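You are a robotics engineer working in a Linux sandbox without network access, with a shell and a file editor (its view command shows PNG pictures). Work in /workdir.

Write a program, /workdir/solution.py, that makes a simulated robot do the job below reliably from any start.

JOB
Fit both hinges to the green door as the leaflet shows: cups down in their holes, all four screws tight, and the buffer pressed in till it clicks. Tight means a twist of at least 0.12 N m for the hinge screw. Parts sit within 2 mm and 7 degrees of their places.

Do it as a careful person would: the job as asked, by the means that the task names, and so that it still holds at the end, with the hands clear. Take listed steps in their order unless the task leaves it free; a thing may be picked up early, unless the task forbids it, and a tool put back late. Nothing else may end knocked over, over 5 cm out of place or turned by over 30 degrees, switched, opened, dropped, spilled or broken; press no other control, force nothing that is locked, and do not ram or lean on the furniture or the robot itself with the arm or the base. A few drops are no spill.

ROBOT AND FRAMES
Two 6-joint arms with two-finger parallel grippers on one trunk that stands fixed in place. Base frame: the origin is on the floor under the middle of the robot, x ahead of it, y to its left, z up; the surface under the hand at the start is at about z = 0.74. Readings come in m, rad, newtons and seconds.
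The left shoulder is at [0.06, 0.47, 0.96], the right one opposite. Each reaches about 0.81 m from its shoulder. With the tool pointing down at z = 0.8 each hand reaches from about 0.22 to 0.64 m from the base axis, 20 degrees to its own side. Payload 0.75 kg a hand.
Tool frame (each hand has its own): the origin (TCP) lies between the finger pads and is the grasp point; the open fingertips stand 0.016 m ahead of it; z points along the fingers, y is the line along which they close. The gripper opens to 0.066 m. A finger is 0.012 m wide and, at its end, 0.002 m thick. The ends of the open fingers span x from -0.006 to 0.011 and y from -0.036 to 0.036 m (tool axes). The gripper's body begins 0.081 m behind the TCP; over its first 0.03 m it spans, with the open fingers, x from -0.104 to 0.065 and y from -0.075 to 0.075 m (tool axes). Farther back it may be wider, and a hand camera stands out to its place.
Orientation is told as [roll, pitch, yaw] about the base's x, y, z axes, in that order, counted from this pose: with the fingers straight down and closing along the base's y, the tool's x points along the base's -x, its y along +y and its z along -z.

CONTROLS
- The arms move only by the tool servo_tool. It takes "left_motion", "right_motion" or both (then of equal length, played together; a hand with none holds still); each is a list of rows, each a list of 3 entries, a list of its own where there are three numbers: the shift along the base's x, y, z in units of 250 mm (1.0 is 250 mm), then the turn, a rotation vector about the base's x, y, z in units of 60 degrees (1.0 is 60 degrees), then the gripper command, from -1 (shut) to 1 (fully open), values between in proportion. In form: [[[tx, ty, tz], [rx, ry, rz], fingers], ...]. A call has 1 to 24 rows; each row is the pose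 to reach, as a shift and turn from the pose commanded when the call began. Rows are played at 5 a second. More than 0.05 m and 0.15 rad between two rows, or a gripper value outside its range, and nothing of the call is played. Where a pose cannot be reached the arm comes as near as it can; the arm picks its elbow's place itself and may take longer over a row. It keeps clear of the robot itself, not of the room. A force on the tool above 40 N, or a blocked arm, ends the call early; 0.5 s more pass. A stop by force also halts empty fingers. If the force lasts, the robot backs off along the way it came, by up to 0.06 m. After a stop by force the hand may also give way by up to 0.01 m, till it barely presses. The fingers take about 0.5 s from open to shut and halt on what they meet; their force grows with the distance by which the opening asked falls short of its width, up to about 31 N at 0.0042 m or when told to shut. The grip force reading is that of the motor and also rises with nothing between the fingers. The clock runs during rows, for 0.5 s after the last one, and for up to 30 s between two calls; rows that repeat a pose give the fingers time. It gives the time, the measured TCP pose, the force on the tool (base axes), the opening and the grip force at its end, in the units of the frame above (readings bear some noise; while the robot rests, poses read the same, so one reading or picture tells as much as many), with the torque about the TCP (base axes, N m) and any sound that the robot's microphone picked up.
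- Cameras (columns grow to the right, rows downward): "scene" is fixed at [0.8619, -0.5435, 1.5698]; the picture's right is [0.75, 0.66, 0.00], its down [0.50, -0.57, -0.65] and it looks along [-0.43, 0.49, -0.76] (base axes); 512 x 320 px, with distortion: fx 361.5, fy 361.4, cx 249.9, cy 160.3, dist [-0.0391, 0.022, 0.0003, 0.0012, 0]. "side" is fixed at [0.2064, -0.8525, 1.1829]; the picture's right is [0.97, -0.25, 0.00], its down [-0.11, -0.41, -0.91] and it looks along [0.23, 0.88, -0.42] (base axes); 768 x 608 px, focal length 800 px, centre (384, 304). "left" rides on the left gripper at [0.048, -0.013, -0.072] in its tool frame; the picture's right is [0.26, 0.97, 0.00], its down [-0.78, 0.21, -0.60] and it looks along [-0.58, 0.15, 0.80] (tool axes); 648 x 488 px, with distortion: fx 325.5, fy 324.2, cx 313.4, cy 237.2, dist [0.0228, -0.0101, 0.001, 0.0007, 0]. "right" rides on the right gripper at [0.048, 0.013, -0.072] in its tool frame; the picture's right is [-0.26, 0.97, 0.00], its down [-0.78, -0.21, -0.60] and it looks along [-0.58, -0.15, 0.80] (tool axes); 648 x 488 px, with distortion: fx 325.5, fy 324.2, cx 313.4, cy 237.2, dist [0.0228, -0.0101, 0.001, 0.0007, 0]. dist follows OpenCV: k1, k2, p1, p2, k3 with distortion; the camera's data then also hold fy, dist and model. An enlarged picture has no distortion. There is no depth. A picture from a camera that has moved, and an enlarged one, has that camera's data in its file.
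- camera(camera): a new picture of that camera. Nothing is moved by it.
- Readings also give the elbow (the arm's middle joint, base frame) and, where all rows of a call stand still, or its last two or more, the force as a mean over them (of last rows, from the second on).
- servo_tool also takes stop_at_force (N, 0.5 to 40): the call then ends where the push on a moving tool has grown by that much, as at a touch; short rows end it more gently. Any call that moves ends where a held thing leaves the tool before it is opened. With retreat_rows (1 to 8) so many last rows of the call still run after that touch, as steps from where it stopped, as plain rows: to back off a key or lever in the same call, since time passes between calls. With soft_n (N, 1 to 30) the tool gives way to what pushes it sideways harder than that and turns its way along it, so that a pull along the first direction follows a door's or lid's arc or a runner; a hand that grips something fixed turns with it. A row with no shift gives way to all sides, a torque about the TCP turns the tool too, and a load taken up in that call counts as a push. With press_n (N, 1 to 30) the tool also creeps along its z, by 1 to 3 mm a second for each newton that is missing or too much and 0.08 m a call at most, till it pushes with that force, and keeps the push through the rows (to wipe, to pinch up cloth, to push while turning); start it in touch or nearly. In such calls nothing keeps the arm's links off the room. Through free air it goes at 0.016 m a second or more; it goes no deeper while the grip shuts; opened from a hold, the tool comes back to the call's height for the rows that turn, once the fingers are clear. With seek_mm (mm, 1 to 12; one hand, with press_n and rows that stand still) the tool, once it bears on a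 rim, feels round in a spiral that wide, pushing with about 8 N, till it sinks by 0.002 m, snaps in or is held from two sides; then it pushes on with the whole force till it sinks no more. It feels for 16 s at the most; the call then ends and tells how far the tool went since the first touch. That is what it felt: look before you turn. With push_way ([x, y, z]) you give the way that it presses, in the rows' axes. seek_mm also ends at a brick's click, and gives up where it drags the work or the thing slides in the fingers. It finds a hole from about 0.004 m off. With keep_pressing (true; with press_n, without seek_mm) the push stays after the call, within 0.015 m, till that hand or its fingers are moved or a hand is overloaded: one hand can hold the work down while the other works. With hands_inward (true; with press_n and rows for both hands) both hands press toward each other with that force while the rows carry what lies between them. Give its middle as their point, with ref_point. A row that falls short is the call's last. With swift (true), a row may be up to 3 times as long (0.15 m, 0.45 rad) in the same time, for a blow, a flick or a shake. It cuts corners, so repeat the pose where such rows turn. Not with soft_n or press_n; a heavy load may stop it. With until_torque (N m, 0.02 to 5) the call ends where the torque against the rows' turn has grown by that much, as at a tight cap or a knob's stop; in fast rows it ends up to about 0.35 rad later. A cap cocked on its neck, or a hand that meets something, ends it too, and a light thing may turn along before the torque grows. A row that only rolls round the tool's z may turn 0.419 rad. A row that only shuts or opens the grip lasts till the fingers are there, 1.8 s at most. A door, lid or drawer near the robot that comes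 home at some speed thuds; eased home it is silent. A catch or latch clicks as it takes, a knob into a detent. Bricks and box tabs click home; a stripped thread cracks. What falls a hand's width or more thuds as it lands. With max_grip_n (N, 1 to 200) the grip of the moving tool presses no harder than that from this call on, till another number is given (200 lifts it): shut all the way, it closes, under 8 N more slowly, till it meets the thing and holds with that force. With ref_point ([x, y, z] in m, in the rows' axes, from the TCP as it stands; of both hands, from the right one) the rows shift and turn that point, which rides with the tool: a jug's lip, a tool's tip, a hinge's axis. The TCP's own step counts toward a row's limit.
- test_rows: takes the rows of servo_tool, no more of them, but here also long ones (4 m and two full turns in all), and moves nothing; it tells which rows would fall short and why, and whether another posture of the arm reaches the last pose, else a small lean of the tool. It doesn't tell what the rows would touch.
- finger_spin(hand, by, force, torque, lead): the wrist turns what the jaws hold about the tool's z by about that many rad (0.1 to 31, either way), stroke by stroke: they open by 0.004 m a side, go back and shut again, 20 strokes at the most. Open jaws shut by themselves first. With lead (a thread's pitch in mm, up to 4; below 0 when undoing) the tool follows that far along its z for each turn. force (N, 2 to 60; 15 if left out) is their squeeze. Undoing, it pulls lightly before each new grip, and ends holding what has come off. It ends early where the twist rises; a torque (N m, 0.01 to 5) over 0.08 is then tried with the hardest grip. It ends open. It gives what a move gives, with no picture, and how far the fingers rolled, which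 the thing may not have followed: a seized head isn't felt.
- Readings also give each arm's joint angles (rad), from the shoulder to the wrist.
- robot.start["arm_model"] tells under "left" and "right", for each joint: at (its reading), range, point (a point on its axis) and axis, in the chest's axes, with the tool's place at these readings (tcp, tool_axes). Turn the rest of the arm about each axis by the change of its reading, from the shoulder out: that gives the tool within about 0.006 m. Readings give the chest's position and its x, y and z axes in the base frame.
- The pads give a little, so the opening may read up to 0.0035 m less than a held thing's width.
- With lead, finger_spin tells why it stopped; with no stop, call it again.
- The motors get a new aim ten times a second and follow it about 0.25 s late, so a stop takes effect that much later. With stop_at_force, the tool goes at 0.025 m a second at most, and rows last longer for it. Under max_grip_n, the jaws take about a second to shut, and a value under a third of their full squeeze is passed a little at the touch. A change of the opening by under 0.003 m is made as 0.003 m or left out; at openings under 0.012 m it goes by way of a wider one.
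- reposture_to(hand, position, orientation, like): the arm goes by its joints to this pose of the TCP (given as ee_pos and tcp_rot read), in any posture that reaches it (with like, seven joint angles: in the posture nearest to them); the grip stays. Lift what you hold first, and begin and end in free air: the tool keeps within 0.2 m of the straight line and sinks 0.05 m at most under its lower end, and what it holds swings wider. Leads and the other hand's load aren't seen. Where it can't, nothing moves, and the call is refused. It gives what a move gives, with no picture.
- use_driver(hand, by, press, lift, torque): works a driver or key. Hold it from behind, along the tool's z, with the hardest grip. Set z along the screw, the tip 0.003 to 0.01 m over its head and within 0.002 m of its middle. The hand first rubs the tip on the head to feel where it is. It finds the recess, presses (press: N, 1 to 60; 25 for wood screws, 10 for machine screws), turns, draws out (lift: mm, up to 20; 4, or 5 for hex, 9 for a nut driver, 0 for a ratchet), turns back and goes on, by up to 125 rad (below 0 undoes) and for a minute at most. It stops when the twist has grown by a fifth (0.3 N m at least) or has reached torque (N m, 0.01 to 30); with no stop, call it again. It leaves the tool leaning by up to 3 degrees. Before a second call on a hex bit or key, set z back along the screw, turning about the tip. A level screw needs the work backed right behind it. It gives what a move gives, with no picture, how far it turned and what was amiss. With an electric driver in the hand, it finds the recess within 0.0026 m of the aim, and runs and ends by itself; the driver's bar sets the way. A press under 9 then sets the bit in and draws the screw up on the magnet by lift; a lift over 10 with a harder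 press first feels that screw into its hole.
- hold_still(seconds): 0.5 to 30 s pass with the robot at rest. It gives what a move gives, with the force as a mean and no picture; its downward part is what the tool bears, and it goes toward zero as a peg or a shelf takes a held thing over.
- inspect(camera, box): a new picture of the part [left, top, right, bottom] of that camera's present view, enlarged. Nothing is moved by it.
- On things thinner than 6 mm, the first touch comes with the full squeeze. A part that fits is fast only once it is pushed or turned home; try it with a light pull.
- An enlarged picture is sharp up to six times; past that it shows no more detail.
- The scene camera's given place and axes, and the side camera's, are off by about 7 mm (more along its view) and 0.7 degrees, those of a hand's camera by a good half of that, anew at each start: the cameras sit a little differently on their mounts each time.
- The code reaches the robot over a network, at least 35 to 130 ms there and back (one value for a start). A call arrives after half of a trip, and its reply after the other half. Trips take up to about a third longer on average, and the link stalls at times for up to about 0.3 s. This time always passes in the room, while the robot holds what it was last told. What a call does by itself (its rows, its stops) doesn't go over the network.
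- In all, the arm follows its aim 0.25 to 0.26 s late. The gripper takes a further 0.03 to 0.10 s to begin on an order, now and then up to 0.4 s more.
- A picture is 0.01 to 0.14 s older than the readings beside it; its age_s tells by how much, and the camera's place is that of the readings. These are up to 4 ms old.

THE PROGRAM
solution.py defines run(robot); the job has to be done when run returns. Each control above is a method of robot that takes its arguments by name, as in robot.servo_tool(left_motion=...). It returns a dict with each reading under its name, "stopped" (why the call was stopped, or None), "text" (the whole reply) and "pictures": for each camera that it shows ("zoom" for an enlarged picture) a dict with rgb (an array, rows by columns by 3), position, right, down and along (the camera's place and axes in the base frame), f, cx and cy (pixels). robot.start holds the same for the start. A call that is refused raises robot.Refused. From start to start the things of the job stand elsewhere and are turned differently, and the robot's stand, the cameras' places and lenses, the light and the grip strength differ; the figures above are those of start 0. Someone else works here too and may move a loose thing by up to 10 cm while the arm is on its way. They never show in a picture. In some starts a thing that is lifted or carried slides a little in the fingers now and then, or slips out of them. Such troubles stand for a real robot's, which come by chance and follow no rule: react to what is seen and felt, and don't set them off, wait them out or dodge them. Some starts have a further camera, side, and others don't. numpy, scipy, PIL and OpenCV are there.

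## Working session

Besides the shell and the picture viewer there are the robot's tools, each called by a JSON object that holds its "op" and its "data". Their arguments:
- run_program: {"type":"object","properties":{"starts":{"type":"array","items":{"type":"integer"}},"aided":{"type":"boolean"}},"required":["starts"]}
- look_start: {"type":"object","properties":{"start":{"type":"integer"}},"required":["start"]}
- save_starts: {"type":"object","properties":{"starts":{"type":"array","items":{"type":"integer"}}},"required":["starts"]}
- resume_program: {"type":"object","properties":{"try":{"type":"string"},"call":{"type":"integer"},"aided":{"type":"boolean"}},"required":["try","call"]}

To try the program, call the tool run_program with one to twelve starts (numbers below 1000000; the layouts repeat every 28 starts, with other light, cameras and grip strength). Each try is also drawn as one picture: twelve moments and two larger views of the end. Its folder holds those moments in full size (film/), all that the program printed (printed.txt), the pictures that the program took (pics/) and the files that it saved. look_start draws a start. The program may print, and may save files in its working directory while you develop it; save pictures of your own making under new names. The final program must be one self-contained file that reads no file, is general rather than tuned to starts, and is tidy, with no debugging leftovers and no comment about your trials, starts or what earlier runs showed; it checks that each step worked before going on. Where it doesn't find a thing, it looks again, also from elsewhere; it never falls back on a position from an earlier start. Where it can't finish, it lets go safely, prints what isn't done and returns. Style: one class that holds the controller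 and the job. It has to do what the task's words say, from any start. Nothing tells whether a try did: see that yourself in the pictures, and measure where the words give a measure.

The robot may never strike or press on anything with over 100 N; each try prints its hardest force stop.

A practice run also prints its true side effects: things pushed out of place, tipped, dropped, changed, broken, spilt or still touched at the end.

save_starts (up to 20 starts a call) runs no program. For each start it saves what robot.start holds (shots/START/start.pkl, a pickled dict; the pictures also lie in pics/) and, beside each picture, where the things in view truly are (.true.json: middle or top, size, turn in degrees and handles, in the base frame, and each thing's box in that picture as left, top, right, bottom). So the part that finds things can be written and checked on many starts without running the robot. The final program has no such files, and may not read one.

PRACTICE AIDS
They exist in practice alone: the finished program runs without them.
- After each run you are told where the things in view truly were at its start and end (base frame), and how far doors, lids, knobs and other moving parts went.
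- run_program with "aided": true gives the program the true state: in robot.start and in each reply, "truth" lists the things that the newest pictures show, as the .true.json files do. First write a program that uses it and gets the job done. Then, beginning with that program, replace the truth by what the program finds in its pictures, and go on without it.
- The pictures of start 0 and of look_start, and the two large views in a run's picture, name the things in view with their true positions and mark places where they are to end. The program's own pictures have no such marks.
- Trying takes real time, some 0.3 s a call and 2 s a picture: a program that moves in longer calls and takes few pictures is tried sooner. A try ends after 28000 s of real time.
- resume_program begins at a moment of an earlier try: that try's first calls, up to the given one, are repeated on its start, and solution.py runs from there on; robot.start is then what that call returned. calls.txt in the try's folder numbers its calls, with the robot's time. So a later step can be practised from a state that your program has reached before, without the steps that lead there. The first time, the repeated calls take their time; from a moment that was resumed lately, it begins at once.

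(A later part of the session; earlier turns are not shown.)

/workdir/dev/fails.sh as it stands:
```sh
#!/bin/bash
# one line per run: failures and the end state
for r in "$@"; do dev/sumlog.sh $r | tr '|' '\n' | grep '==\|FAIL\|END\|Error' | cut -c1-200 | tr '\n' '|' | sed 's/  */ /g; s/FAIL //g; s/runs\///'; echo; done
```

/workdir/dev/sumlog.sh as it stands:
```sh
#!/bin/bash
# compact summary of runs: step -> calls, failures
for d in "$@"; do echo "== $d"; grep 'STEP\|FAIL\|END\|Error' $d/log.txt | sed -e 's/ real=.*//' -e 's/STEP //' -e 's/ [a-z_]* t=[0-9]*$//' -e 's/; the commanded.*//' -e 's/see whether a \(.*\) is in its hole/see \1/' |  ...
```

```bash
cd /workdir && cat src/g_job.py
```

```text
    # ---- the door

    def plan_touch(self, place, way=0 * UP):
        """The best way for shut fingertips to come down on a place and go on from there."""
        options = touches()
        tools = np.array([[shift(place + step) @ option.tool for step in (0 * UP, 0.035 * UP, way)] for option in options])
        boxes = self.obstacles(self.door, *(thing for thing in self.things if thing.kind is BUFFER and thing.seat is not None))
        joints, cost = map(np.array, zip(*(self.postures(arm, tools, hand_balls(0), boxes) for arm in self.arms)))
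        cost += [option.cost for option in options]
        a, k = np.unravel_index(cost.argmin(), cost.shape)
        return Record(cost=cost[a, k], arm=self.arms[a], goal=tools[k, 0], point=options[k].point, above=joints[a, k, 1])

    def touch(self, place, way=0 * UP):
        """Bring shut fingertips over a place; returns the arm, its pose at the place and the tool's point."""
        plan = self.plan_touch(place, way)
        if not np.isfinite(plan.cost):
            raise RuntimeError("no fingertip reaches the place to be pressed")
        self.travel(plan.arm, plan.above, 0)
        return plan.arm, plan.goal, plan.point

    def in_the_way(self, way):
        """The things on the table that the door would meet if it were shifted so."""
        pose, half = DOOR.boxes[0]
        return [thing for thing in self.things if not self.on_door(carry(thing.pose, thing.kind.middle)) and any(
            box_distance(carry(thing.pose, thing.kind.points[::5]), shift(way * part) @ self.door.pose @ pose, half).min() < 0.008
            for part in (0.5, 1))]

    def choose_push(self, misfit):
        """Where and by how much to push the door first, so that one or two pushes leave the least misfit."""
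        pushes = [(carry(self.door.pose, at), self.door.pose[:3, :3] @ (-at * LEVEL / norm(at[:2])))
                  for at in PUSHES if not self.part_in(shift(at))]
        pushes = [(place, way) for place, way in pushes if np.isfinite(self.plan_touch(place, 0.02 * way).cost)]
        lengths = np.arange(0, 0.086, 0.005)
        plans = [(8 * max(misfit(a * first + b * second), 0) + a + b + 0.01 * (b > 0), place, a * first)
                 for place, first in pushes for _, second in pushes for a in lengths[2:] for b in lengths if b <= a]
        if not plans:
            raise RuntimeError("no fingertip reaches a place to push the door")
        return min(sorted(plans, key=lambda plan: plan[0])[:60], key=lambda plan: plan[0] + sum(
            0.004 if thing.kind in (SCREW, BUFFER) else 0.04 for thing in self.in_the_way(plan[2])))[1:]

    def slide_door(self, misfit):
        """Push the door, in a cup's hole or at an edge, to where some misfit of its shift is gone."""
        self.prepare(self.door)
        place, way = self.choose_push(misfit)
        for thing in self.in_the_way(way):
            if thing.kind in (HINGE, SCREW, BUFFER):
                self.clear_away(thing)
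        start, stroke = self.door.pose[:3, 3].copy(), way * (1 + 0.012 / norm(way))
        arm, goal, point = self.touch(place, stroke)
        self.line(arm, shift(0, 0, 0.018) @ goal)
        self.settle(arm, shift(0, 0, 0.018) @ goal, point, tries=2)
        self.door.lost = True
        if self.dab(arm, goal, point, gain=0)[2] < 0.005:
            self.plough(arm, goal, point, stroke)
            self.move_door(shift(way) @ self.door.pose)
        self.rise(arm, 0.04)
        self.find_door()
        self.drawn += self.door.pose[:3, 3] - start
        if norm(self.door.pose[:3, 3] - start) < 0.3 * norm(way):
            raise RuntimeError("the door does not slide")

    def clear_away(self, thing):
        """Take a small part off the table and lay it on the door."""
        for _ in range(6):
            self.prepare(thing)
            self.take(thing, np.array([[grip.cost for grip in thing.kind.grips]] * 2))
            if self.holder(thing):
                return self.set_aside(self.holder(thing))
        raise RuntimeError(f"a {thing.kind.name} stays in the door's way")

    def draw_door_near(self):
        self.slide_door(lambda way: overreach(shift(way) @ self.door.pose))

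    def push_door_back(self):
        self.slide_door(lambda way: norm(self.drawn + way) - 0.025)

    # ---- hinges

    def seated(self, hinge, cup):
        """Look at a hinge from above; returns whether its cup is down in the hole, and how far it is turned."""
        place = carry(self.door.pose, cup[:3, 3])
        arm = self.look_from_above(place + 0.01 * UP, (20, 10, 30, 40, 50), but=hinge)
        picture = self.picture(arm, place + 0.015 * UP, 0.13)
        fit = track(picture, HINGE, self.door.pose @ cup, [0.03, 0.03, 0.06, 0.003, 0.003, 0.003], (5, 4, 3, 2, 1, 0.6),
                    others=[(DOOR, self.door.pose @ shift(0, 0, -0.002))])
        self.door.lost = not self.fit_door(picture, place, 1.0, [(HINGE, fit.pose), (RIM, fit.pose)])
        error = untwist(inv(self.door.pose @ cup) @ fit.pose)
        hinge.score, hinge.error = fit.score, error
        hinge.lost = fit.score < HINGE.least or norm(error[:2]) > 0.04 or norm(error[3:5]) > 0.006 or abs(error[5]) > 0.003
        if not hinge.lost:
            self.move_door(shift(*(fit.pose - self.door.pose @ cup)[:2, 3], 0) @ self.door.pose)
            hinge.pose = self.door.pose @ cup @ rz(error[2])
        return not (hinge.lost or self.door.lost), error[2]

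    def fit_hinge(self, cup):
        """Put a hinge's cup down into its hole, the arm toward the door's edge."""
        hinge = self.next_part(HINGE, cup)
        arm, pose = self.bring(hinge, lambda: [self.door.pose @ cup], HINGE.lift)
        self.sight_door(arm, pose[:3, 3], CUP_RADIUS)
        if not self.feel_for_cup(arm, cup):
            self.rise(arm, HINGE.lift)
            self.set_aside(arm)
            raise RuntimeError("the cup does not find its hole")
        self.let_go(arm)
        down, turned = self.seated(hinge, cup)
        if not down or abs(turned) > 1.6 * DEG:
            raise RuntimeError("the hinge does not sit right")
        hinge.seat = inv(self.door.pose) @ hinge.pose

    def feel_for_cup(self, arm, cup):
        """Dab the held hinge at a hole and press it down once it sinks in; returns whether it did."""
        first, aligned, top = arm.grip.hold, None, 0

        def goal(aside):
            return shift(aside) @ self.door.pose @ cup @ inv(arm.grip.hold), carry(arm.grip.hold, -CUP_DEPTH * UP)

        self.line(arm, goal(HINGE.lift * UP)[0])
        for aside in search(0.0025, 0.005):
            self.check_hold(arm)
            if angle_between(first, arm.grip.hold) > 20 * DEG:
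                break
            if aligned is None or angle_between(aligned, arm.grip.hold) > 4 * DEG:
                self.line(arm, goal((CUP_DEPTH + 0.01) * UP)[0])
                self.settle(arm, *goal((CUP_DEPTH + 0.005) * UP))
                aligned = arm.grip.hold
            tool, point = goal(aside + CUP_DEPTH * UP)
            if self.dab(arm, tool, point, deep=0.007)[2] < top - 0.0008:      # the cup's chamfer may have caught
                self.press_on(arm, 0.008)
            miss = offset(tool, self.tool(arm), point)[:3]
            top = max(top, miss[2])
            if miss[2] < -0.005:
                self.push(arm, *goal((aside + miss) * LEVEL), 8)
                return True
        return False

    # ---- screws and buffer

    def close_up(self, arm, hole):
        """A picture of a hole and of all the flange that lies on it."""
        cup = min((cup[:3, 3] for cup in CUPS + [BUFFER_HOLE]), key=lambda middle: norm(middle - hole[:3, 3]))
        return self.picture(arm, carry(self.door.pose, 0.3 * hole[:3, 3] + 0.7 * cup) + 0.008 * UP, 0.075)

    def tip_over(self, arm, hole, level=None):
        """Where the held thing's tip is from a hole, by one picture of both; None if the tip is not seen.

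        A slanting view cannot tell near from high, so either the door's level is given or the tip rests on the door.
        """
        picture = self.close_up(arm, hole)
        seen = self.check_hold(arm, picture)
        tip, sight = (picture.tool @ arm.grip.hold)[:3, 3], (self.door.pose @ hole - picture.pose)[:3, 3]
        level = np.clip(tip[2], TABLE + BOARD - 0.004, TABLE + BOARD + 0.004) if level is None else level
        self.move_door(shift(sight * (level - self.door.pose[2, 3]) / sight[2]) @ self.door.pose)
        place = carry(self.door.pose, hole[:3, 3])
        hides_hole = arm.held.kind is BUFFER and norm(tip - place) < 0.012
        found = any(self.fit_door(picture, place, loose, level=level) for loose in (0.5, 2.0)[:2 - hides_hole])
        self.door.lost = not (found or hides_hole)
        return tip - carry(self.door.pose, hole[:3, 3]) if seen else None

    def eye_over(self, hole):
        """Where the hinge's eye is from the pilot hole under it; zero for a hole without one."""
        eyes = [carry(thing.pose, eye) - carry(self.door.pose, hole[:3, 3])
                for thing in self.things if thing.kind is HINGE and thing.seat is not None for eye in EYES]
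        return next((eye * LEVEL for eye in eyes if norm(eye) < 0.015), 0 * UP)

    def stand(self, kind, hole):
        """Stand a screw or the buffer upright in the mouth of its hole."""
        thing = self.next_part(kind, hole)
        arm, pose = self.bring(thing, lambda: rolled(self.door.pose @ hole), kind.lift)
        seat = inv(self.door.pose) @ pose
        self.sight_door(arm, pose[:3, 3], 0.012)
        try:
            entered = self.feel_for_mouth(arm, hole, seat)
        finally:
            if not arm.held:
                thing.seat = hole
        if not entered:
            self.rise(arm, kind.lift)
            self.set_aside(arm)
            raise RuntimeError(f"the {kind.name} does not find its hole")
        self.let_go(arm)
        thing.seat = hole
        thing.lost = not self.stands(arm, thing)

    def feel_for_mouth(self, arm, hole, seat):
        """Dab the held thing's tip at a hole; returns whether it is seen to have entered.

        Where a hinge has turned, the tip goes into its eye and draws that over the hole.
        """
        def goal(aside):
            return shift(aside) @ self.door.pose @ seat @ inv(arm.grip.hold), arm.grip.hold[:3, 3]

        kind, bare = arm.held.kind, -0.017 * np.sign(hole[0, 3]) * self.door.pose[:3, 0]
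        self.line(arm, goal(bare + 0.012 * UP)[0])
        self.settle(arm, *goal(bare + 0.006 * UP), tries=2)
        self.dab(arm, *goal(bare), deep=0.003)
        self.tip_over(arm, hole)
        level, aligned, unseen_tips = self.door.pose[2, 3], None, 0
        for aside in search(0.001, 0.002):
            pivoted = 0 if aligned is None else angle_between(aligned, arm.grip.hold)
            if aligned is None or 5 * DEG < pivoted < 20 * DEG:
                self.settle(arm, *goal(0.005 * UP), tries=2)
                self.tip_over(arm, hole, level)
                aligned = arm.grip.hold
            if self.door.lost:
                raise RuntimeError("the hole is not where it was")
            if pivoted > 20 * DEG or unseen_tips > 2 or not arm.grip.fine:
                break
            eye = self.eye_over(hole)
            self.dab(arm, *goal(eye * max(0.6, 1 - 0.0008 / max(norm(eye), MM)) + aside), deep=kind.sink)
            for feeling in range(4):
                tip, eye = self.tip_over(arm, hole, level), self.eye_over(hole)
                if tip is None or self.door.lost:
                    unseen_tips += 1
                    break
                inside = tip[2] < kind.mouth
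                if inside and norm(eye) < 0.0022 and norm(tip[:2]) < 0.0013 + 2.5 * max(-tip[2], 0):
                    return True
                if inside and feeling < 3:
                    self.shove(arm, shift(-tip * LEVEL) @ self.tool(arm))
                elif not feeling and arm.grip.fine and norm((tip - eye)[:2]) < 0.0013:
                    self.press_on(arm, tip[2] + kind.sink)
                else:
                    break
        return False

    def stands(self, arm, thing):
        """See whether a screw or the buffer is upright in its hole, and take note of its pose."""
        kind, place = thing.kind, (self.door.pose @ thing.seat)[:3, 3]
        picture = self.close_up(arm, thing.seat)
        self.fit_door(picture, place)
        mouth = self.door.pose @ thing.seat
        others = [(DOOR, self.door.pose)] + [(other.kind, other.pose) for other in self.things if other.kind is HINGE]
        sunk = thing.pushed or kind is BUFFER
        guesses = [mouth @ shift(0, 0, depth) for depth in ((0, -0.004, -0.008, -0.011) if sunk else (0,))]
        if kind is BUFFER:                                # it hides its hole, so it is the door's best mark there
            guesses = sweep(picture, shaded(kind), guesses[2:3], 0.008) + guesses
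        for guess in guesses:
            fit = track(picture, shaded(kind), guess, [0.08, 0.08, 0.001, 0.0008, 0.0008, 0.002 if sunk else 0.0007], (2.5, 1.5, 1, 0.6), guess, others)
            thing.score, thing.error = fit.score, untwist(inv(mouth) @ fit.pose)
            aside = (fit.pose - mouth)[:3, 3] * LEVEL
            if fit.score > kind.least and fit.pose[2, 2] > 0.96 and norm(aside) < (0.008 if kind is BUFFER else 0.0025):
                self.move_door(shift(aside) @ self.door.pose)
                thing.pose, thing.lost = fit.pose, False
                return True
        return False

    def look_again(self, thing):
        """Find out whether a screw or the buffer is still in its hole, and how deep."""
        self.prepare(self.door)
        place = (self.door.pose @ thing.seat)[:3, 3]
        for chance in (0, 2):
            arm = self.look_from_above(place + 0.008 * UP, (50, 40, 60), chance=chance, but=thing)
            if self.stands(arm, thing):
                return
        thing.seat = None

    def aim_bit(self, arm, screw):
        """See the driver's bit and the screw's head in one picture."""
        picture = self.picture(arm, carry(screw.pose, RECESS), 0.06)
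        driver = picture.tool @ arm.grip.hold
        fit = track(picture, BIT, driver, [0.006, 0.008, 0.005, 0.0005, 0.0003, 0.0005], (2, 1.3, 0.8, 0.5),
                    picture.tool @ shift(arm.grip.point))
        self.driver.score = fit.score
        if fit.score > 0.4:
            arm.grip.hold = inv(picture.tool) @ fit.pose
        fit = max((track(picture, SCREW, pose, [0.04, 0.04, 0.001, 0.003, 0.003, 0.0003], (2.5, 1.5, 1, 0.6),
                         shift(carry(pose, RECESS)), [(DRIVER, picture.tool @ arm.grip.hold)])
                   for pose in [screw.pose] + sweep(picture, SCREW, [screw.pose], 0.012)), key=lambda fit: fit.score)
        screw.score = fit.score
        if fit.score < 0.4:                               # the driver's bar may hide the head, but not the hinge
            return self.fit_door(picture, screw.pose[:3, 3])
        self.move_door(shift(*(fit.pose - screw.pose)[:2, 3], 0) @ self.door.pose)
        screw.pose = fit.pose
        return True

    def drive(self, hole):
        """Run a standing screw in with the electric driver until it is tight."""
        screw = self.part_in(hole)
        arm, pose = self.bring(self.driver, lambda: rolled(shift(carry(screw.pose, RECESS) - 0.006 * UP)), DRAW)

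        def goal(height):
            return shift(carry(screw.pose, RECESS) + height * UP) @ rz(heading(pose)) @ inv(arm.grip.hold), arm.grip.hold[:3, 3]

        self.line(arm, goal(0.025)[0])
        for height in (0.018, 0.009):
            self.settle(arm, *goal(height), tries=2)
            if not self.aim_bit(arm, screw) and height > 0.01:
                screw.lost = self.door.lost = True
                raise RuntimeError("the screw is not seen under the bit")
        for _ in range(4):
            miss = self.dab(arm, *goal(0), deep=0.003)
            if miss[2] < 0.0013 and norm(miss[:2]) < 0.002:
                break
        screw.pushed = True
        bottom, still = (self.door.pose @ hole)[2, 3] + TIGHT + RECESS[2], 0
        self.heard.discard("click")
        for force in np.minimum(np.arange(14, 70, 4), 30):
            still = (still + 1) * (self.bear_down(arm, *goal(0), force) < 0.0004)
            if "click" in self.heard or force == 30 and still >= 3:
                break
        left = carry(self.tool(arm), arm.grip.hold[:3, 3])[2] - bottom
        screw.pose = self.door.pose @ hole @ shift(0, 0, TIGHT + max(left, 0))
        screw.fast = "click" in self.heard and left < 0.002
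        screw.lost = not screw.fast
        self.bear_down(arm, *goal(0), 0)
        self.free_bit(arm)
        if not screw.fast:
            raise RuntimeError("the screw has not gone down")

    def free_bit(self, arm):
        """Draw the bit out of a screw's head; it is turned a little to and fro, lest the last twist hold it there."""
        here, point = self.tool(arm), arm.grip.hold[:3, 3]
        tip = carry(here, point)
        for tried, angle in enumerate((1.5, 3, 0, 4.5, -1.5, 6, -3)):
            self.push(arm, shift(tip) @ rz(angle * DEG) @ shift(-tip) @ here, point, -20 - 2 * tried)
            if carry(self.tool(arm), point)[2] > tip[2] + 0.007:
                return self.rise(arm, DRAW - 0.01)
        raise RuntimeError("the bit sticks in the screw")

    def press_buffer(self):
        """Press the standing buffer home with the shut fingertips."""
        buffer = self.part_in(BUFFER_HOLE)
        self.prepare(buffer)
        arm, goal, point = self.touch(carry(buffer.pose, BUFFER_TOP))
        self.settle(arm, shift(0, 0, 0.006) @ goal, point)
        self.dab(arm, goal, point, deep=0.002)
        with suppress(RuntimeError):                      # the hardest push may end in a stop by force
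            for force in range(12, 73, 5):
                if "snap" not in self.heard:
                    self.bear_down(arm, goal, point, force)
        buffer.left = carry(self.tool(arm), point)[2] - self.door.pose[2, 3] - HOME - BUFFER_TOP[2]
        self.bear_down(arm, goal, point, 0)
        self.rise(arm, 0.03)
        buffer.fast = "snap" in self.heard
        buffer.lost = not buffer.fast
        if not buffer.fast:
            raise RuntimeError("the buffer has not clicked in")

    # ---- the driver's block

    def stow_driver(self):
        """Put the driver back into its block."""
        arm, pose = self.bring(self.driver, lambda: rolled(self.block.pose, both_ways(0, 6, 12, 18)), DRAW)
        mouth, seat = carry(self.block.pose, MOUTH), inv(self.block.pose) @ pose
        picture = self.picture(arm, mouth, 0.12)
        fit = track(picture, BLOCK_ALONE, self.block.pose, [1e-4, 1e-4, 0.03, 0.004, 0.004, 0.0006], (8, 5, 3, 1.5, 0.8),
                    shift(mouth), [(DRIVER, picture.tool @ arm.grip.hold)])
        self.block.score = fit.score
        if fit.count > 15:
            self.block.pose = fit.pose
        goal, point = self.block.pose @ seat @ inv(arm.grip.hold), arm.grip.hold[:3, 3]
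        self.settle(arm, shift(MOUTH + 0.007 * UP) @ goal, point, tries=2)
        for aside in search(0.003, 0.006):
            miss = self.dab(arm, shift(aside + MOUTH) @ goal, point, deep=0.008)
            if miss[2] < -0.005:
                break
        else:
            self.rise(arm, 0.02)
            raise RuntimeError("the bit does not find the hole in the block")
        with suppress(RuntimeError):                      # where the shaft binds, it slides down once it is let go
            self.line(arm, shift(aside + 0.004 * UP) @ goal, 0.008)
            self.push(arm, shift(aside) @ goal, point, 4)
        if arm.held:
            self.let_go(arm)
        self.driver.pose = shift(self.block.pose[:3, 3]) @ rz(heading(pose))
        self.look_at(arm, self.driver)
        if not self.stowed():
            raise RuntimeError("the driver does not stand in its block")

    def stowed(self):
        return self.in_block(self.driver) and not (self.driver.lost or self.holder(self.driver))

    # ---- the whole job

    def next_part(self, kind, seat):
        """The loose part of a kind that is to go to a seat: the one in hand, or else the nearest easy one."""
        place = (self.door.pose @ seat)[:3, 3]
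        return min((thing for thing in self.things if thing.kind is kind and thing.seat is None),
                   key=lambda thing: norm(thing.pose[:3, 3] - place) + 0.1 * thing.misses - 9 * bool(self.holder(thing)))

    def part_in(self, seat):
        return next((thing for thing in self.things if thing.seat is not None and norm((thing.seat - seat)[:2, 3]) < 0.005), None)

    def pending(self):
        """What is still to be done, in order: each a description, a method and its arguments."""
        if not self.surveyed:
            return [("find the parts and the tools", self.survey)]
        looks = [("find the door", self.find_door)] * self.door.lost
        looks += [(f"see whether a {thing.kind.name} is in its hole", self.look_again, thing)
                  for thing in self.things if thing.lost and thing.seat is not None]
        work = [(f"fit hinge {i + 1}", self.fit_hinge, cup) for i, cup in enumerate(CUPS) if not self.part_in(cup)]
        screws = [self.part_in(pilot) for pilot in PILOTS]
        work += [(f"set screw {i + 1}", self.stand, SCREW, PILOTS[i]) for i in (2, 0, 3, 1) if not screws[i]]
        work += [(f"tighten screw {i + 1}", self.drive, PILOTS[i]) for i in range(4) if not (screws[i] and screws[i].fast)]
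        if work and overreach(self.door.pose) > (0.025 if self.part_in(CUPS[0]) else 0.011):
            work.insert(0, ("draw the door within reach", self.draw_door_near))
        if not self.stowed():
            work.append(("put the driver back", self.stow_driver))
        buffer = self.part_in(BUFFER_HOLE)
        if not buffer:
            work.append(("set the buffer", self.stand, BUFFER, BUFFER_HOLE))
        if not (buffer and buffer.fast):
            work.append(("press the buffer in", self.press_buffer))
        if norm(self.drawn) > 0.04:
            work.append(("shift the door back", self.push_door_back))
        return looks + work

    def attempt(self, method, *arguments):
        """Try a step and return whether it worked; if not, say why and get the hands clear."""
        try:
            method(*arguments)
            return True
        except RuntimeError as trouble:
            self.report(trouble)
            for arm in self.arms:
                if not arm.parked:
                    with suppress(RuntimeError):
                        self.rise(arm, DRAW if arm.held is self.driver else 0.03)
            return False

    def report(self, trouble):
        print(trouble)

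    def run(self):
        failures = Counter()
        for _ in range(STEPS):
            steps = [step for step in self.pending() if failures[step[0]] < TRIES or step[1] != self.stow_driver]
            if not steps or failures[steps[0][0]] == TRIES:
                break
            failures[steps[0][0]] += not self.attempt(*steps[0][1:])
        if self.surveyed and not self.stowed():
            self.attempt(self.stow_driver)
        for arm in self.arms:
            if arm.held:
                self.attempt(self.set_aside, arm)
            self.attempt(self.park, arm)
        for description, *_ in self.pending():
            print("not done:", description)


def run(robot):
    Fitter(robot).run()
```

```bash
cd /workdir && cat src/f_handle.py
```

```text
    # ---- choosing grips

    def grip_costs(self, thing, poses, lift, boxes, least=0.003, part=slice(None)):
        """Postures and costs, by arm, pose and grip, for taking or leaving a thing at some poses."""
        kind = thing.kind
        tools = runs(kind, poses[:, None] @ np.array([grip.tool for grip in kind.grips]), lift)
        joints, cost = np.zeros((2, *tools.shape[:3], 6)), np.zeros((2, *tools.shape[:2]))
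        for opening in {grip.opening for grip in kind.grips}:
            group = np.array([grip.opening == opening for grip in kind.grips])
            for a, arm in enumerate(self.arms):
                joints[a][:, group], cost[a][:, group] = self.postures(
                    arm, tools[:, group], hand_balls(opening)[part], boxes, (least, 0.014))
        return joints, cost

    def free_places(self, thing, attitude=None):
        """Poses in which a thing can be laid on the door, at rest or else in some attitude, and the risk of each."""
        kind = thing.kind
        ways = [(kind.rests[k], risk) for k, risk in kind.places.items()] if attitude is None else [(attitude, 0)]
        places, risk = map(np.array, zip(*((self.door.pose @ resting(kind, rz(angle) @ way, x, y, 0), risk)
                                           for x, y in SPOTS for angle in circle(16) for way, risk in ways)))
        hulls = spread(places, kind.hull)
        free = np.all([box_distance(hulls, *box).min(1) > 0.03 for box in self.obstacles(thing, self.door)], 0)
        return places[free], risk[free]

    def prospects(self, thing, targets, lift):
        """Places on the door to lay a thing down, and the cost still to come from each place and each grip."""
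        kind, boxes = thing.kind, self.obstacles(thing)
        own = np.array([grip.cost for grip in kind.grips])
        direct = self.grip_costs(thing, np.array(targets), lift, boxes)[1].min(1)
        direct[:, [not grip.fine for grip in kind.grips]] = np.inf
        places, risk = self.free_places(thing)
        tall = [(pose, half) for pose, half in boxes if pose[2, 3] > TABLE + BOARD + 0.02]
        cost = self.grip_costs(thing, places, kind.lift, tall, part=slice(-11, None, 2))[1]
        balls = hand_balls(kind.grips[0].opening)
        for k, grip in enumerate(kind.grips):
            heights = (places @ grip.tool)[:, 2] @ np.c_[balls[:, :3], np.ones(len(balls))].T - balls[:, 3]
            cost[:, :, k] += shortfall(heights.min(1) + 0.004 - TABLE - BOARD, 0.014, 0.003)
        from_grip = direct
        for _ in range(3):
            from_place = (cost + own + from_grip[:, None]).min((0, 2)) + risk + REGRIP
            from_grip = np.minimum(direct, (cost + from_place[:, None]).min(1))
        return places, from_place, from_grip + own

    def choose_grip(self, thing, from_grip):
        """The arm, the grip, the tool's pose and the drawn-back posture with which to take a thing.

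        Grips like those that have been tried cost more.  Where there is no other way, the fingers may graze something.
        """
        poses, extra = stances(thing)
        tools = poses[:, None] @ np.array([grip.tool for grip in thing.kind.grips])
        extra = extra[:, None] + sum(1.5 * np.exp(-((tools - tool)[..., :3, :] ** 2 @ [2.5, 2.5, 2.5, 400]).sum(2)) for tool in thing.tried)
        for least in (0.003, 0.0, -0.003)[:1 + thing.misses]:
            joints, cost = self.grip_costs(thing, poses, self.lift(thing), self.obstacles(thing), least)
            cost = cost + from_grip[:, None] + extra
            a, p, g = np.unravel_index(cost.argmin(), cost.shape)
            if np.isfinite(cost[a, p, g]):
                return self.arms[a], thing.kind.grips[g], tools[p, g], joints[a, p, g, 1]
        thing.lost, thing.misses = True, thing.misses + 1
        raise RuntimeError(f"no grip brings the {thing.kind.name} to its place")

    def choose_pose(self, arm, poses, lift, extra=0.0):
        """Cost, pose and lifted posture of the best of some poses for the held thing."""
        tools = runs(arm.held.kind, np.array(poses) @ inv(arm.grip.hold), lift)
        joints, cost = self.postures(arm, tools, hand_balls(arm.grip.opening), self.obstacles())
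        best = np.argmin(cost + extra)
        return (cost + extra)[best], poses[best], joints[best, 2]

    def lift(self, thing):
        """How far a thing has to rise to come free."""
        return DRAW if thing.kind is DRIVER and thing.pose[2, 2] > 0.9 else thing.kind.lift

    # ---- taking and leaving things

    def in_block(self, thing):
        return thing is self.driver and thing.pose[2, 2] > 0.9 and norm((thing.pose - self.block.pose)[:2, 3]) < 0.03

    def holder(self, thing):
        return next((arm for arm in self.arms if arm.held is thing), None)

    def take(self, thing, from_grip):
        """Grip a thing and lift it; nothing is taken if the last look shows it elsewhere."""
        kind = thing.kind
        arm, grip, planned, joints = self.choose_grip(thing, from_grip)
        self.travel(arm, joints, grip.opening)
        if not self.look_at(arm, thing):
            thing.misses += 1
            return
        goal = min(stances(thing)[0] @ grip.tool, key=lambda tool: norm(offset(tool, planned)[3:]))
        if norm(offset(goal, planned, grip.point) * np.repeat([1, 0.05], 3)) > 0.012:
            return
        way = goal[:3, 2] if kind.size > 0.05 else -UP
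        short = shift(-way * (0.012 if kind.size < 0.05 else 0.02)) @ goal
        self.line(arm, short)
        thing.tried.append(goal)
        if self.settle(arm, short, grip.point, way, 2) and self.arrive(arm, goal, grip.point, way, 0.002 * (kind.size < 0.05)):
            self.fingers(arm, 0)
        missed = arm.opening or abs(self.width(arm) - grip.span) > 0.35 * grip.span + 0.0015
        askew = kind is DRIVER and self.width(arm) > grip.span + 0.0003 * (1 + thing.misses)
        if missed or askew:
            thing.misses += 1
            self.fingers(arm, grip.opening)
            self.line(arm, shift(0, 0, 0.01) @ goal @ shift(0, 0, -kind.back))
            if not missed:                                # a handle caught by its corners has turned part of the way
                thing.tried.pop()
                self.look_at(arm, thing)
            return
        slip = untwist(shift(-grip.point) @ inv(self.tool(arm)) @ goal @ shift(grip.point)) * [0, 1, 0, 1, 0, 1]
        arm.grip = Record(**vars(grip), width=self.width(arm), first_score=0,
                          hold=shift(grip.point) @ twist(slip) @ shift(-grip.point) @ inv(grip.tool))
        arm.held, thing.seat, thing.fast, thing.pushed = thing, None, False, False
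        if self.in_block(thing):
            self.draw_out(arm)
        else:
            self.rise(arm, self.lift(thing))
        self.check_hold(arm)

    def draw_out(self, arm):
        """Draw the held driver out of its block in short steps, lest a lagging joint cock it in the hole."""
        start, mouth, height, stuck = self.tool(arm), shift(carry(self.block.pose, MOUTH)), 0, 0
        with suppress(RuntimeError):
            for _ in range(20):
                lean = turn(2 * DEG * bool(stuck) * carry(rz(2.2 * stuck), [1, 0, 0]))
                self.shove(arm, mouth @ lean @ inv(mouth) @ shift(0, 0, height + 0.012) @ start)
                gain = self.tool(arm)[2, 3] - start[2, 3] - height
                height, stuck = height + gain, stuck + (gain < 0.004)
                if height > MOUTH[2]:
                    return self.rise(arm, DRAW - height)
        if arm.held:
            self.let_go(arm)
        self.driver.lost = True
        raise RuntimeError("the driver sticks in its block")

    def check_hold(self, arm, picture=None):
        """See how the held thing sits in the fingers; returns whether that could be seen.

        In a picture of its own, a thing that fits much worse than at first is sought where it may have slid.
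        """
        kind, grip, search_wide = shaded(arm.held.kind), arm.grip, picture is None
        picture = picture or self.picture(arm, carry(self.tool(arm) @ grip.hold, kind.middle), 1.3 * kind.size + 0.015)
        if kind.round:
            picture = Record(**{**vars(picture), "blinds": [], "cache": {}})
        pose, about = picture.tool @ grip.hold, picture.tool @ shift(grip.point)
        doubt = [0.1, 0.1, 0.1, 0.002, 0.0007, 0.001] if kind.round else [0.02, 0.05, 0.02, 0.002, 0.0005, 0.002]
        if kind.round and not search_wide:                # at its hole it is only pushed along its axis, or pivots
            about, doubt = pose @ shift(carry(inv(grip.hold), grip.point)), [0.1, 0.1, 0.1, 0.0002, 0.0005, 0.002]
        windows = np.array([4, 3, 2, 1.3, 0.8, 0.6]) * kind.reach
        fit = track(picture, kind, pose, doubt, windows, about)
        if fit.score < max(0.7 * grip.first_score, 0.5):
            guesses = [about @ shift(carry(ry(angle), [0.003 * kind.reach, 0, 0])) @ inv(about) @ pose for angle in circle(6)]
            guesses += [about @ ry(pivot * DEG) @ inv(about) @ pose for pivot in both_ways(12, 24, 36) if kind.round]
            fit = max([fit] + [track(picture, kind, guess, doubt, windows, about) for guess in guesses], key=lambda fit: fit.score)
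        if search_wide and fit.score < 0.7 * grip.first_score:
            down = about[:3, 1] * about[2, 1] - UP
            guesses = [shift(down * far) @ about @ ry(pivot * DEG) @ inv(about) @ pose
                       for far in np.linspace(-0.1, 0.45, 15) * kind.size for pivot in both_ways(0, 15, 30)[1:]]
            slid = max((track(picture, kind, guess, doubt, windows, about) for guess in guesses
                        if min(box_distance(about[:3, 3], guess @ at, half) for at, half in kind.boxes) < 0.005),
                       key=lambda fit: fit.score, default=fit)
            if slid.score > max(0.8 * grip.first_score, fit.score + 0.15):
                fit = slid
        arm.held.score = fit.score
        grip.first_score = grip.first_score or max(fit.score, 0.35)
        if fit.score > max(0.55 * grip.first_score, 0.3):
            grip.hold = inv(picture.tool) @ fit.pose
            slid = carry(grip.hold @ grip.tool, grip.point) - grip.point
            if kind is SCREW and slid @ [0.88, 0, 0.47] < -0.0023:     # its head is near the pads' edge
                grip.fine = False
            return True
        return False

    def let_go(self, arm):
        """Ease the arm, open the fingers and draw the hand back."""
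        thing = arm.held
        self.push(arm, self.tool(arm), arm.grip.point, 0, rows=1)
        tool = self.tool(arm)
        thing.pose, arm.held = tool @ arm.grip.hold, None
        self.fingers(arm, arm.grip.opening)
        self.line(arm, shift(0, 0, 0.004) @ tool @ shift(0, 0, -thing.kind.back))

    def look_at(self, arm, thing):
        """See where a thing is that should be before the open hand; returns whether it was there."""
        middle = carry(thing.pose, thing.kind.middle)
        picture = self.picture(arm, middle, 1.3 * thing.kind.size + 0.02)
        if self.refine(picture, thing):
            return True
        thing.seat = None
        self.rise(arm, 0.03)
        self.find_again(thing)
        return False

    def set_down(self, arm, places, extra=0.0):
        """Lay the held thing down at the best of some places, let it go and see how it has come to rest.

        A small thing that has twisted in the fingers is let go as it hangs, and left to tip over.
        """
        thing = arm.held
        for _ in range(3):
            choices = [(shift(0, 0, drop) @ places, extra) for drop in (0, 0.006, 0.014)]
            if thing.kind.round:
                poses, risk = self.free_places(thing, DOWN @ ry(-35 * DEG) @ arm.grip.hold)
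                choices[2:2] = [(shift(0, 0, drop) @ poses, risk) for drop in (0, 0.006)]
            for poses, risk in choices:
                cost, pose, joints = self.choose_pose(arm, poses, thing.kind.lift, risk)
                if np.isfinite(cost):
                    break
            else:
                raise RuntimeError(f"there is no room to lay the {thing.kind.name} down")
            if self.carry_to(arm, joints):
                break
        goal, point = pose @ inv(arm.grip.hold), carry(arm.grip.hold, thing.kind.middle)
        self.line(arm, shift(0, 0, 0.008) @ goal)
        self.settle(arm, shift(0, 0, 0.008) @ goal, point, tries=1)
        self.dab(arm, goal, point, deep=0.003)
        self.let_go(arm)
        self.look_at(arm, thing)

    def set_aside(self, arm):
        """Lay the held thing down on the door wherever that is easy."""
        self.set_down(arm, *self.free_places(arm.held))

    def carry_to(self, arm, joints):
        """Carry the held thing to a posture; returns whether it still sits in the fingers much as it did."""
        before = arm.grip.hold
        self.travel(arm, joints)
        self.check_hold(arm)
        change = offset(before, arm.grip.hold)
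        return norm(change[:3]) < 0.006 and norm(change[3:]) < 8 * DEG

    def bring(self, thing, targets, lift):
        """Carry a thing to just over one of some poses, laying it down and taking it anew as needed."""
        for _ in range(12):
            arm = self.holder(thing)
            if not arm:
                self.prepare(thing)
                self.take(thing, self.prospects(thing, targets(), lift)[2])
                continue
            cost, pose, joints = self.choose_pose(arm, targets(), lift, 0 if arm.grip.fine else np.inf)
            if cost > REGRIP:
                places, from_place, _ = self.prospects(thing, targets(), lift)
                detour = self.choose_pose(arm, places, thing.kind.lift, from_place)[0]
                if detour <= cost:
                    self.set_down(arm, places, from_place if np.isfinite(detour) else 0)
                    continue
            if self.carry_to(arm, joints):
                thing.tried = []
                return arm, pose
        raise RuntimeError(f"the {thing.kind.name} does not come into a grip that serves")

    def prepare(self, thing):
        """Empty the hands, and find a thing that has gone astray."""
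        for arm in self.arms:
            if arm.held:
                self.set_aside(arm)
        if thing.lost:
            self.find_again(thing)

    def sight_door(self, arm, place, radius):
        """With a thing in hand, look at a place on the door, stepping aside if the hand hides it."""
        here = self.tool(arm)
        steps = np.array([[0, 0, 0]] + [carry(rz(angle), [far, 0, up]) for far in (0.03, 0.06, 0.09, 0.12)
                                        for up in (0, 0.02) for angle in circle(12)])
        tools = np.array([[shift(step) @ here, here] for step in steps])
        joints, cost = self.postures(arm, tools, self.balls(arm), self.obstacles())
        screens = finger_solids(np.eye(4), arm.grip.width) + solids(arm.held.kind, arm.grip.hold)
        camera, ring = arm.mount @ CAMERA[arm.name], place + lathe((radius / MM, 0), sides=8)
        for i, tool in enumerate(tools[:, 0]):
            points = carry(inv(tool), ring)
            x, y, z = carry(inv(camera), points).T
            cost[i] += 10 * norm(steps[i]) + 4 * np.mean(hidden(points, camera[:3, 3], screens) | (abs(x) > 0.85 * z) | (abs(y) > 0.65 * z))
        if cost.argmin():
            self.travel(arm, joints[cost.argmin(), 0])
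        picture = self.picture(arm, place, 0.05 + 3 * radius)
        if not (self.fit_door(picture, place) or self.fit_door(picture, place, 2.5)):
            self.door.lost = True
            raise RuntimeError("the door is not where it was")
```

{"op": "run_program", "data": {"starts": [56,62,66,69,71], "aided": true}}

```text
start 56: the program ran to its end; ended at 1582 s after 738 calls; force stops 0; side effects: none; picture: runs/057_start56/film.png
truly, at the start (base frame, m): concealed hinge middle [0.722, 0.323, 0.783], turned 64.0 degrees; concealed hinge middle [0.426, 0.445, 0.763], turned 63.0 degrees; hinge screw middle [0.438, -0.378, 0.744], turned 162.0 degrees; hinge screw middle [0.389, -0.262, 0.744], turned -49.0 degrees; hinge screw middle [0.386, -0.18, 0.744], turned -137.0 degrees; hinge screw middle [0.6, -0.245, 0.744], turned -126.0 degrees; door buffer middle [0.464, -0.421, 0.748], turned 9.0 degrees; screw block middle [0.495, -0.3, 0.749], turned -90.0 degrees; electric cross screwdriver middle [0.733, -0.274, 0.899], turned -83.0 degrees; wall unit door middle [0.555, 0.0, 0.749], turned -90.0 degrees; way bar (green end pushed in: it drives in; red: o middle [0.729, -0.274, 0.848], slid to 0.005 (shut -0.005, open 0.005)
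truly, at the end (base frame, m): concealed hinge middle [0.642, -0.113, 0.789], turned -88.0 degrees; concealed hinge middle [0.64, 0.118, 0.789], turned -90.0 degrees; hinge screw middle [0.629, -0.089, 0.755], turned 108.0 degrees; hinge screw middle [0.628, 0.141, 0.755], turned -2.0 degrees; hinge screw middle [0.63, -0.137, 0.755], turned 110.0 degrees; hinge screw middle [0.628, 0.093, 0.755], turned 54.0 degrees; door buffer middle [0.426, 0.001, 0.758], turned -178.0 degrees; screw block middle [0.495, -0.3, 0.749], turned -90.0 degrees
truly, parts that move: way bar (green end pushed in: it drives in; red: o slides from -5 (shut) to 5 (open) mm: 5 at the start, 5 to 5 on the way, 5 at the end; electric cross screwdriver shaft turns from 0 (shut) to 360 (open) degrees: -0 at the start, -15817.1 to -0 on the way, -15817.1 at the end

start 62: the program ran to its end; ended at 1717 s after 938 calls; force stops 0; side effects: none; picture: runs/057_start62/film.png
truly, at the start (base frame, m): concealed hinge middle [0.468, 0.26, 0.786], turned -94.0 degrees; concealed hinge middle [0.624, 0.382, 0.763], turned -35.0 degrees; hinge screw middle [0.337, -0.116, 0.744], turned -61.0 degrees; hinge screw middle [0.346, -0.353, 0.744], turned 119.0 degrees; hinge screw middle [0.666, -0.303, 0.744], turned -62.0 degrees; hinge screw middle [0.414, -0.284, 0.744], turned -88.0 degrees; door buffer middle [0.34, -0.427, 0.748], turned -60.0 degrees; electric cross screwdriver middle [0.571, -0.39, 0.899], turned -82.0 degrees; way bar (green end pushed in: it drives in; red: o middle [0.566, -0.39, 0.848], slid to 0.005 (shut -0.005, open 0.005); screw block middle [0.445, -0.35, 0.749], turned -90.0 degrees; electric cross screwdriver shaft middle [0.572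, -0.39, 0.795], turned to -0.0 degrees (shut 0.0, open 360.0); cross screwdriver middle [0.583, -0.473, 0.841], turned -82.0 degrees; tool block middle [0.578, -0.432, 0.775], turned -82.0 degrees; wall unit door middle [0.505, -0.05, 0.749], turned -90.0 degrees
truly, at the end (base frame, m): concealed hinge middle [0.617, -0.166, 0.789], turned -105.0 degrees; concealed hinge middle [0.617, 0.065, 0.789], turned -91.0 degrees; hinge screw middle [0.605, 0.041, 0.766], turned 146.0 degrees; hinge screw middle [0.346, -0.353, 0.744], turned 119.0 degrees; hinge screw middle [0.416, -0.205, 0.762], turned -121.0 degrees; hinge screw middle [0.414, -0.284, 0.744], turned -88.0 degrees; door buffer middle [0.34, -0.427, 0.748], turned -60.0 degrees; electric cross screwdriver middle [0.571, -0.39, 0.899], turned -82.0 degrees; screw block middle [0.445, -0.35, 0.749], turned -90.0 degrees; way bar (green end pushed in: it drives in; red: o middle [0.566, -0.39, 0.848], slid to 0.005 (shut -0.005, open 0.005); cross screwdriver middle [0.583, -0.473, 0.841], turned -82.0 degrees; electric cross screwdriver shaft middle [0.572, -0.39, 0.795], turned to -0.0 degrees (shut 0.0, open 360.0); tool block middle [0.578, -0.432, 0.775], turned -82.0 degrees
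truly, parts that move: way bar (green end pushed in: it drives in; red: o slides from -5 (shut) to 5 (open) mm: 5 at the start, 5 to 5 on the way, 5 at the end; electric cross screwdriver shaft turns from 0 (shut) to 360 (open) degrees: -0 at the start, -0 to -0 on the way, -0 at the end
not done: set screw 1
not done: set screw 4
not done: set screw 2
not done: tighten screw 1
not done: tighten screw 2
not done: tighten screw 3
not done: tighten screw 4
not done: set the buffer
not done: press the buffer in

start 66: the program ran to its end; ended at 1401 s after 580 calls; force stops 1, the hardest at 40 N; side effects: dr screw2 on the floor; picture: runs/057_start66/film.png
truly, at the start (base frame, m): concealed hinge middle [0.634, 0.401, 0.783], turned -157.0 degrees; concealed hinge middle [0.451, 0.332, 0.786], turned 4.0 degrees; hinge screw middle [0.342, -0.129, 0.744], turned 168.0 degrees; hinge screw middle [0.322, -0.281, 0.744], turned 125.0 degrees; hinge screw middle [0.36, -0.315, 0.744], turned -168.0 degrees; hinge screw middle [0.422, -0.262, 0.744], turned 104.0 degrees; door buffer middle [0.388, -0.134, 0.748], turned 157.0 degrees; electric cross screwdriver middle [0.54, -0.197, 0.899], turned -97.0 degrees; way bar (green end pushed in: it drives in; red: o middle [0.535, -0.197, 0.848], slid to 0.005 (shut -0.005, open 0.005); cross screwdriver middle [0.531, -0.281, 0.841], turned -97.0 degrees; electric cross screwdriver shaft middle [0.541, -0.197, 0.795], turned to -0.0 degrees (shut 0.0, open 360.0); screw block middle [0.395, -0.2, 0.749], turned -90.0 degrees; tool block middle [0.536, -0.24, 0.775], turned -97.0 degrees; wall unit door middle [0.455, 0.1, 0.749], turned -90.0 degrees; hinge block middle [0.465, 0.41,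 0.749], turned -90.0 degrees
truly, at the end (base frame, m): concealed hinge middle [0.565, 0.212, 0.789], turned -92.0 degrees; concealed hinge middle [0.565, -0.018, 0.789], turned -89.0 degrees; hinge screw middle [0.553, 0.188, 0.766], turned 153.0 degrees; hinge screw middle [0.553, 0.236, 0.766], turned 146.0 degrees; hinge screw middle [-0.099, -0.584, 0.004], turned 146.0 degrees; hinge screw middle [0.552, -0.042, 0.766], turned -146.0 degrees; door buffer middle [0.388, -0.134, 0.748], turned 157.0 degrees; hinge block middle [0.465, 0.411, 0.749], turned -90.0 degrees; cross screwdriver middle [0.533, -0.271, 0.841], turned -96.0 degrees; electric cross screwdriver middle [0.542, -0.19, 0.899], turned -95.0 degrees; screw block middle [0.395, -0.2, 0.749], turned -90.0 degrees
truly, parts that move: way bar (green end pushed in: it drives in; red: o slides from -5 (shut) to 5 (open) mm: 5 at the start, 5 to 5 on the way, 5 at the end; electric cross screwdriver shaft turns from 0 (shut) to 360 (open) degrees: -0 at the start, -1.1 to -0 on the way, -1.1 at the end
not done: set screw 2
not done: tighten screw 1
not done: tighten screw 2
not done: tighten screw 3
not done: tighten screw 4
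not done: set the buffer
not done: press the buffer in

start 69: the program ran to its end; ended at 1270 s after 582 calls; force stops 0; side effects: none; picture: runs/057_start69/film.png
truly, at the start (base frame, m): concealed hinge middle [0.628, 0.43, 0.783], turned 177.0 degrees; concealed hinge middle [0.382, 0.347, 0.763], turned 64.0 degrees; hinge screw middle [0.587, -0.363, 0.744], turned -77.0 degrees; hinge screw middle [0.344, -0.066, 0.744], turned 97.0 degrees; hinge screw middle [0.324, -0.154, 0.744], turned -135.0 degrees; hinge screw middle [0.562, -0.257, 0.744], turned -42.0 degrees; door buffer middle [0.516, -0.365, 0.748], turned 103.0 degrees; wall unit door middle [0.505, 0.0, 0.749], turned -90.0 degrees; screw block middle [0.445, -0.3, 0.749], turned -90.0 degrees; hinge block middle [0.552, 0.303, 0.749], turned -97.0 degrees; electric cross screwdriver middle [0.724, -0.257, 0.899], turned -52.0 degrees; way bar (green end pushed in: it drives in; red: o middle [0.72, -0.26, 0.848], slid to 0.005 (shut -0.005, open 0.005)
truly, at the end (base frame, m): concealed hinge middle [0.615, 0.115, 0.789], turned -90.0 degrees; concealed hinge middle [0.617, -0.114, 0.789], turned -89.0 degrees; hinge screw middle [0.605, -0.091, 0.755], turned 46.0 degrees; hinge screw middle [0.603, 0.091, 0.755], turned 46.0 degrees; hinge screw middle [0.603, 0.139, 0.755], turned 21.0 degrees; hinge screw middle [0.605, -0.139, 0.755], turned 108.0 degrees; door buffer middle [0.401, -0.001, 0.758], turned -73.0 degrees; screw block middle [0.445, -0.3, 0.749], turned -90.0 degrees
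truly, parts that move: way bar (green end pushed in: it drives in; red: o slides from -5 (shut) to 5 (open) mm: 5 at the start, 5 to 5 on the way, 5 at the end; electric cross screwdriver shaft turns from 0 (shut) to 360 (open) degrees: -0 at the start, -12965.6 to -0 on the way, -12965.6 at the end

start 71: the program ran to its end; ended at 1526 s after 732 calls; force stops 0; side effects: none; picture: runs/057_start71/film.png
truly, at the start (base frame, m): concealed hinge middle [0.375, 0.263, 0.763], turned 132.0 degrees; concealed hinge middle [0.605, 0.477, 0.783], turned 133.0 degrees; hinge screw middle [0.429, -0.433, 0.744], turned -141.0 degrees; hinge screw middle [0.349, -0.343, 0.744], turned -140.0 degrees; hinge screw middle [0.336, -0.288, 0.744], turned -59.0 degrees; hinge screw middle [0.449, -0.339, 0.744], turned 101.0 degrees; door buffer middle [0.482, -0.364, 0.748], turned 104.0 degrees; wall unit door middle [0.505, 0.05, 0.749], turned -90.0 degrees; screw block middle [0.445, -0.25, 0.749], turned -90.0 degrees; electric cross screwdriver middle [0.709, -0.263, 0.899], turned -75.0 degrees; way bar (green end pushed in: it drives in; red: o middle [0.704, -0.264, 0.848], slid to 0.005 (shut -0.005, open 0.005); cross screwdriver middle [0.732, -0.343, 0.841], turned -75.0 degrees; electric cross screwdriver shaft middle [0.709, -0.262, 0.795], turned to -0.0 degrees (shut 0.0, open 360.0); tool block middle [0.721, -0.303, 0.775], turned -75.0 degrees
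truly, at the end (base frame, m): concealed hinge middle [0.617, -0.067, 0.789], turned -88.0 degrees; concealed hinge middle [0.615, 0.163, 0.789], turned -90.0 degrees; hinge screw middle [0.604, -0.043, 0.755], turned 87.0 degrees; hinge screw middle [0.603, 0.187, 0.755], turned -32.0 degrees; hinge screw middle [0.604, -0.091, 0.755], turned 107.0 degrees; hinge screw middle [0.603, 0.139, 0.755], turned 76.0 degrees; door buffer middle [0.4, 0.047, 0.758], turned -75.0 degrees; screw block middle [0.445, -0.25, 0.749], turned -90.0 degrees; hinge block middle [0.52, 0.371, 0.749], turned -65.0 degrees
truly, parts that move: way bar (green end pushed in: it drives in; red: o slides from -5 (shut) to 5 (open) mm: 5 at the start, 5 to 5 on the way, 5 at the end; electric cross screwdriver shaft turns from 0 (shut) to 360 (open) degrees: -0 at the start, -16973.8 to 0.1 on the way, -16973.8 at the end
```

```bash
cd /workdir && dev/fails.sh runs/057* | cut -c1-900; cat dev/part.sh; dev/sumlog.sh runs/057_start66 | cut -c1-200 | tail -40
```

```text
== 057_start56|446 the screw has not gone down |492 the screw has not gone down |618 the driver left the fingers |END [] 738 calls real 1808 1581.5 cpu 167 rss 587|
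== 057_start62|393 the screw does not find its hole |517 the screw left the fingers |708 the screw does not find its hole |747 the screw does not find its hole |935 the screw does not find its hole |END ['set screw 1', 'set screw 4', 'set screw 2', 'tighten screw 1', 'tighten screw 2', 'tighten screw 3', 'tighten screw 4', 'set the buffer', 'press the buffer in'] 938|
== 057_start66|264 the screw left the fingers |380 the screw left the fingers |387 no grip brings the screw to its place |390 no grip brings the screw to its place |504 the screw does not come into a grip that serves |576 the right arm was stopped: stopped in row 1 (right hand): the force on the tool passed its limit at 40 N (the readings are from after the stop)|END ['set screw 2', 'tighten screw 1', 'tighten screw 2', 'tighten screw 3', 'tighten screw 4', 'set the buffer', 'press the buffer in'] 580 calls real 1498 1401.2 cpu 23|
== 057_start69|414 the screw has not gone down |END [] 582 calls real 1494 1270.3 cpu 155 rss 606|
== 057_start71|290 the screw does not find its hole |481 the screw has not gone down |543 the screw has not gone down |END [] 732 calls real 1770 1525.9 cpu 188 rss 594|
#!/bin/bash
# part.sh RUN FROM TO : compact log
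awk -v a=$2 -v b=$3 '$1>=a && $1<=b' runs/$1*/log.txt | cut -c1-200 | sed 's/  */ /g; s/ deep / d/; s/\[ /[/g; s/ \]/]/g' | awk '/ dab | bear | shove /{printf "%s", $0; next}{print}' | cut -c1-${4:-360}
== runs/057_start66
 0 find the parts and the tools| 74 fit hinge 1|134 fit hinge 2|168 set screw 3|239 set screw 1|264 FAIL the screw left the fingers | ('stopped in row 7 (right hand): the held thing left the tool|265 
```

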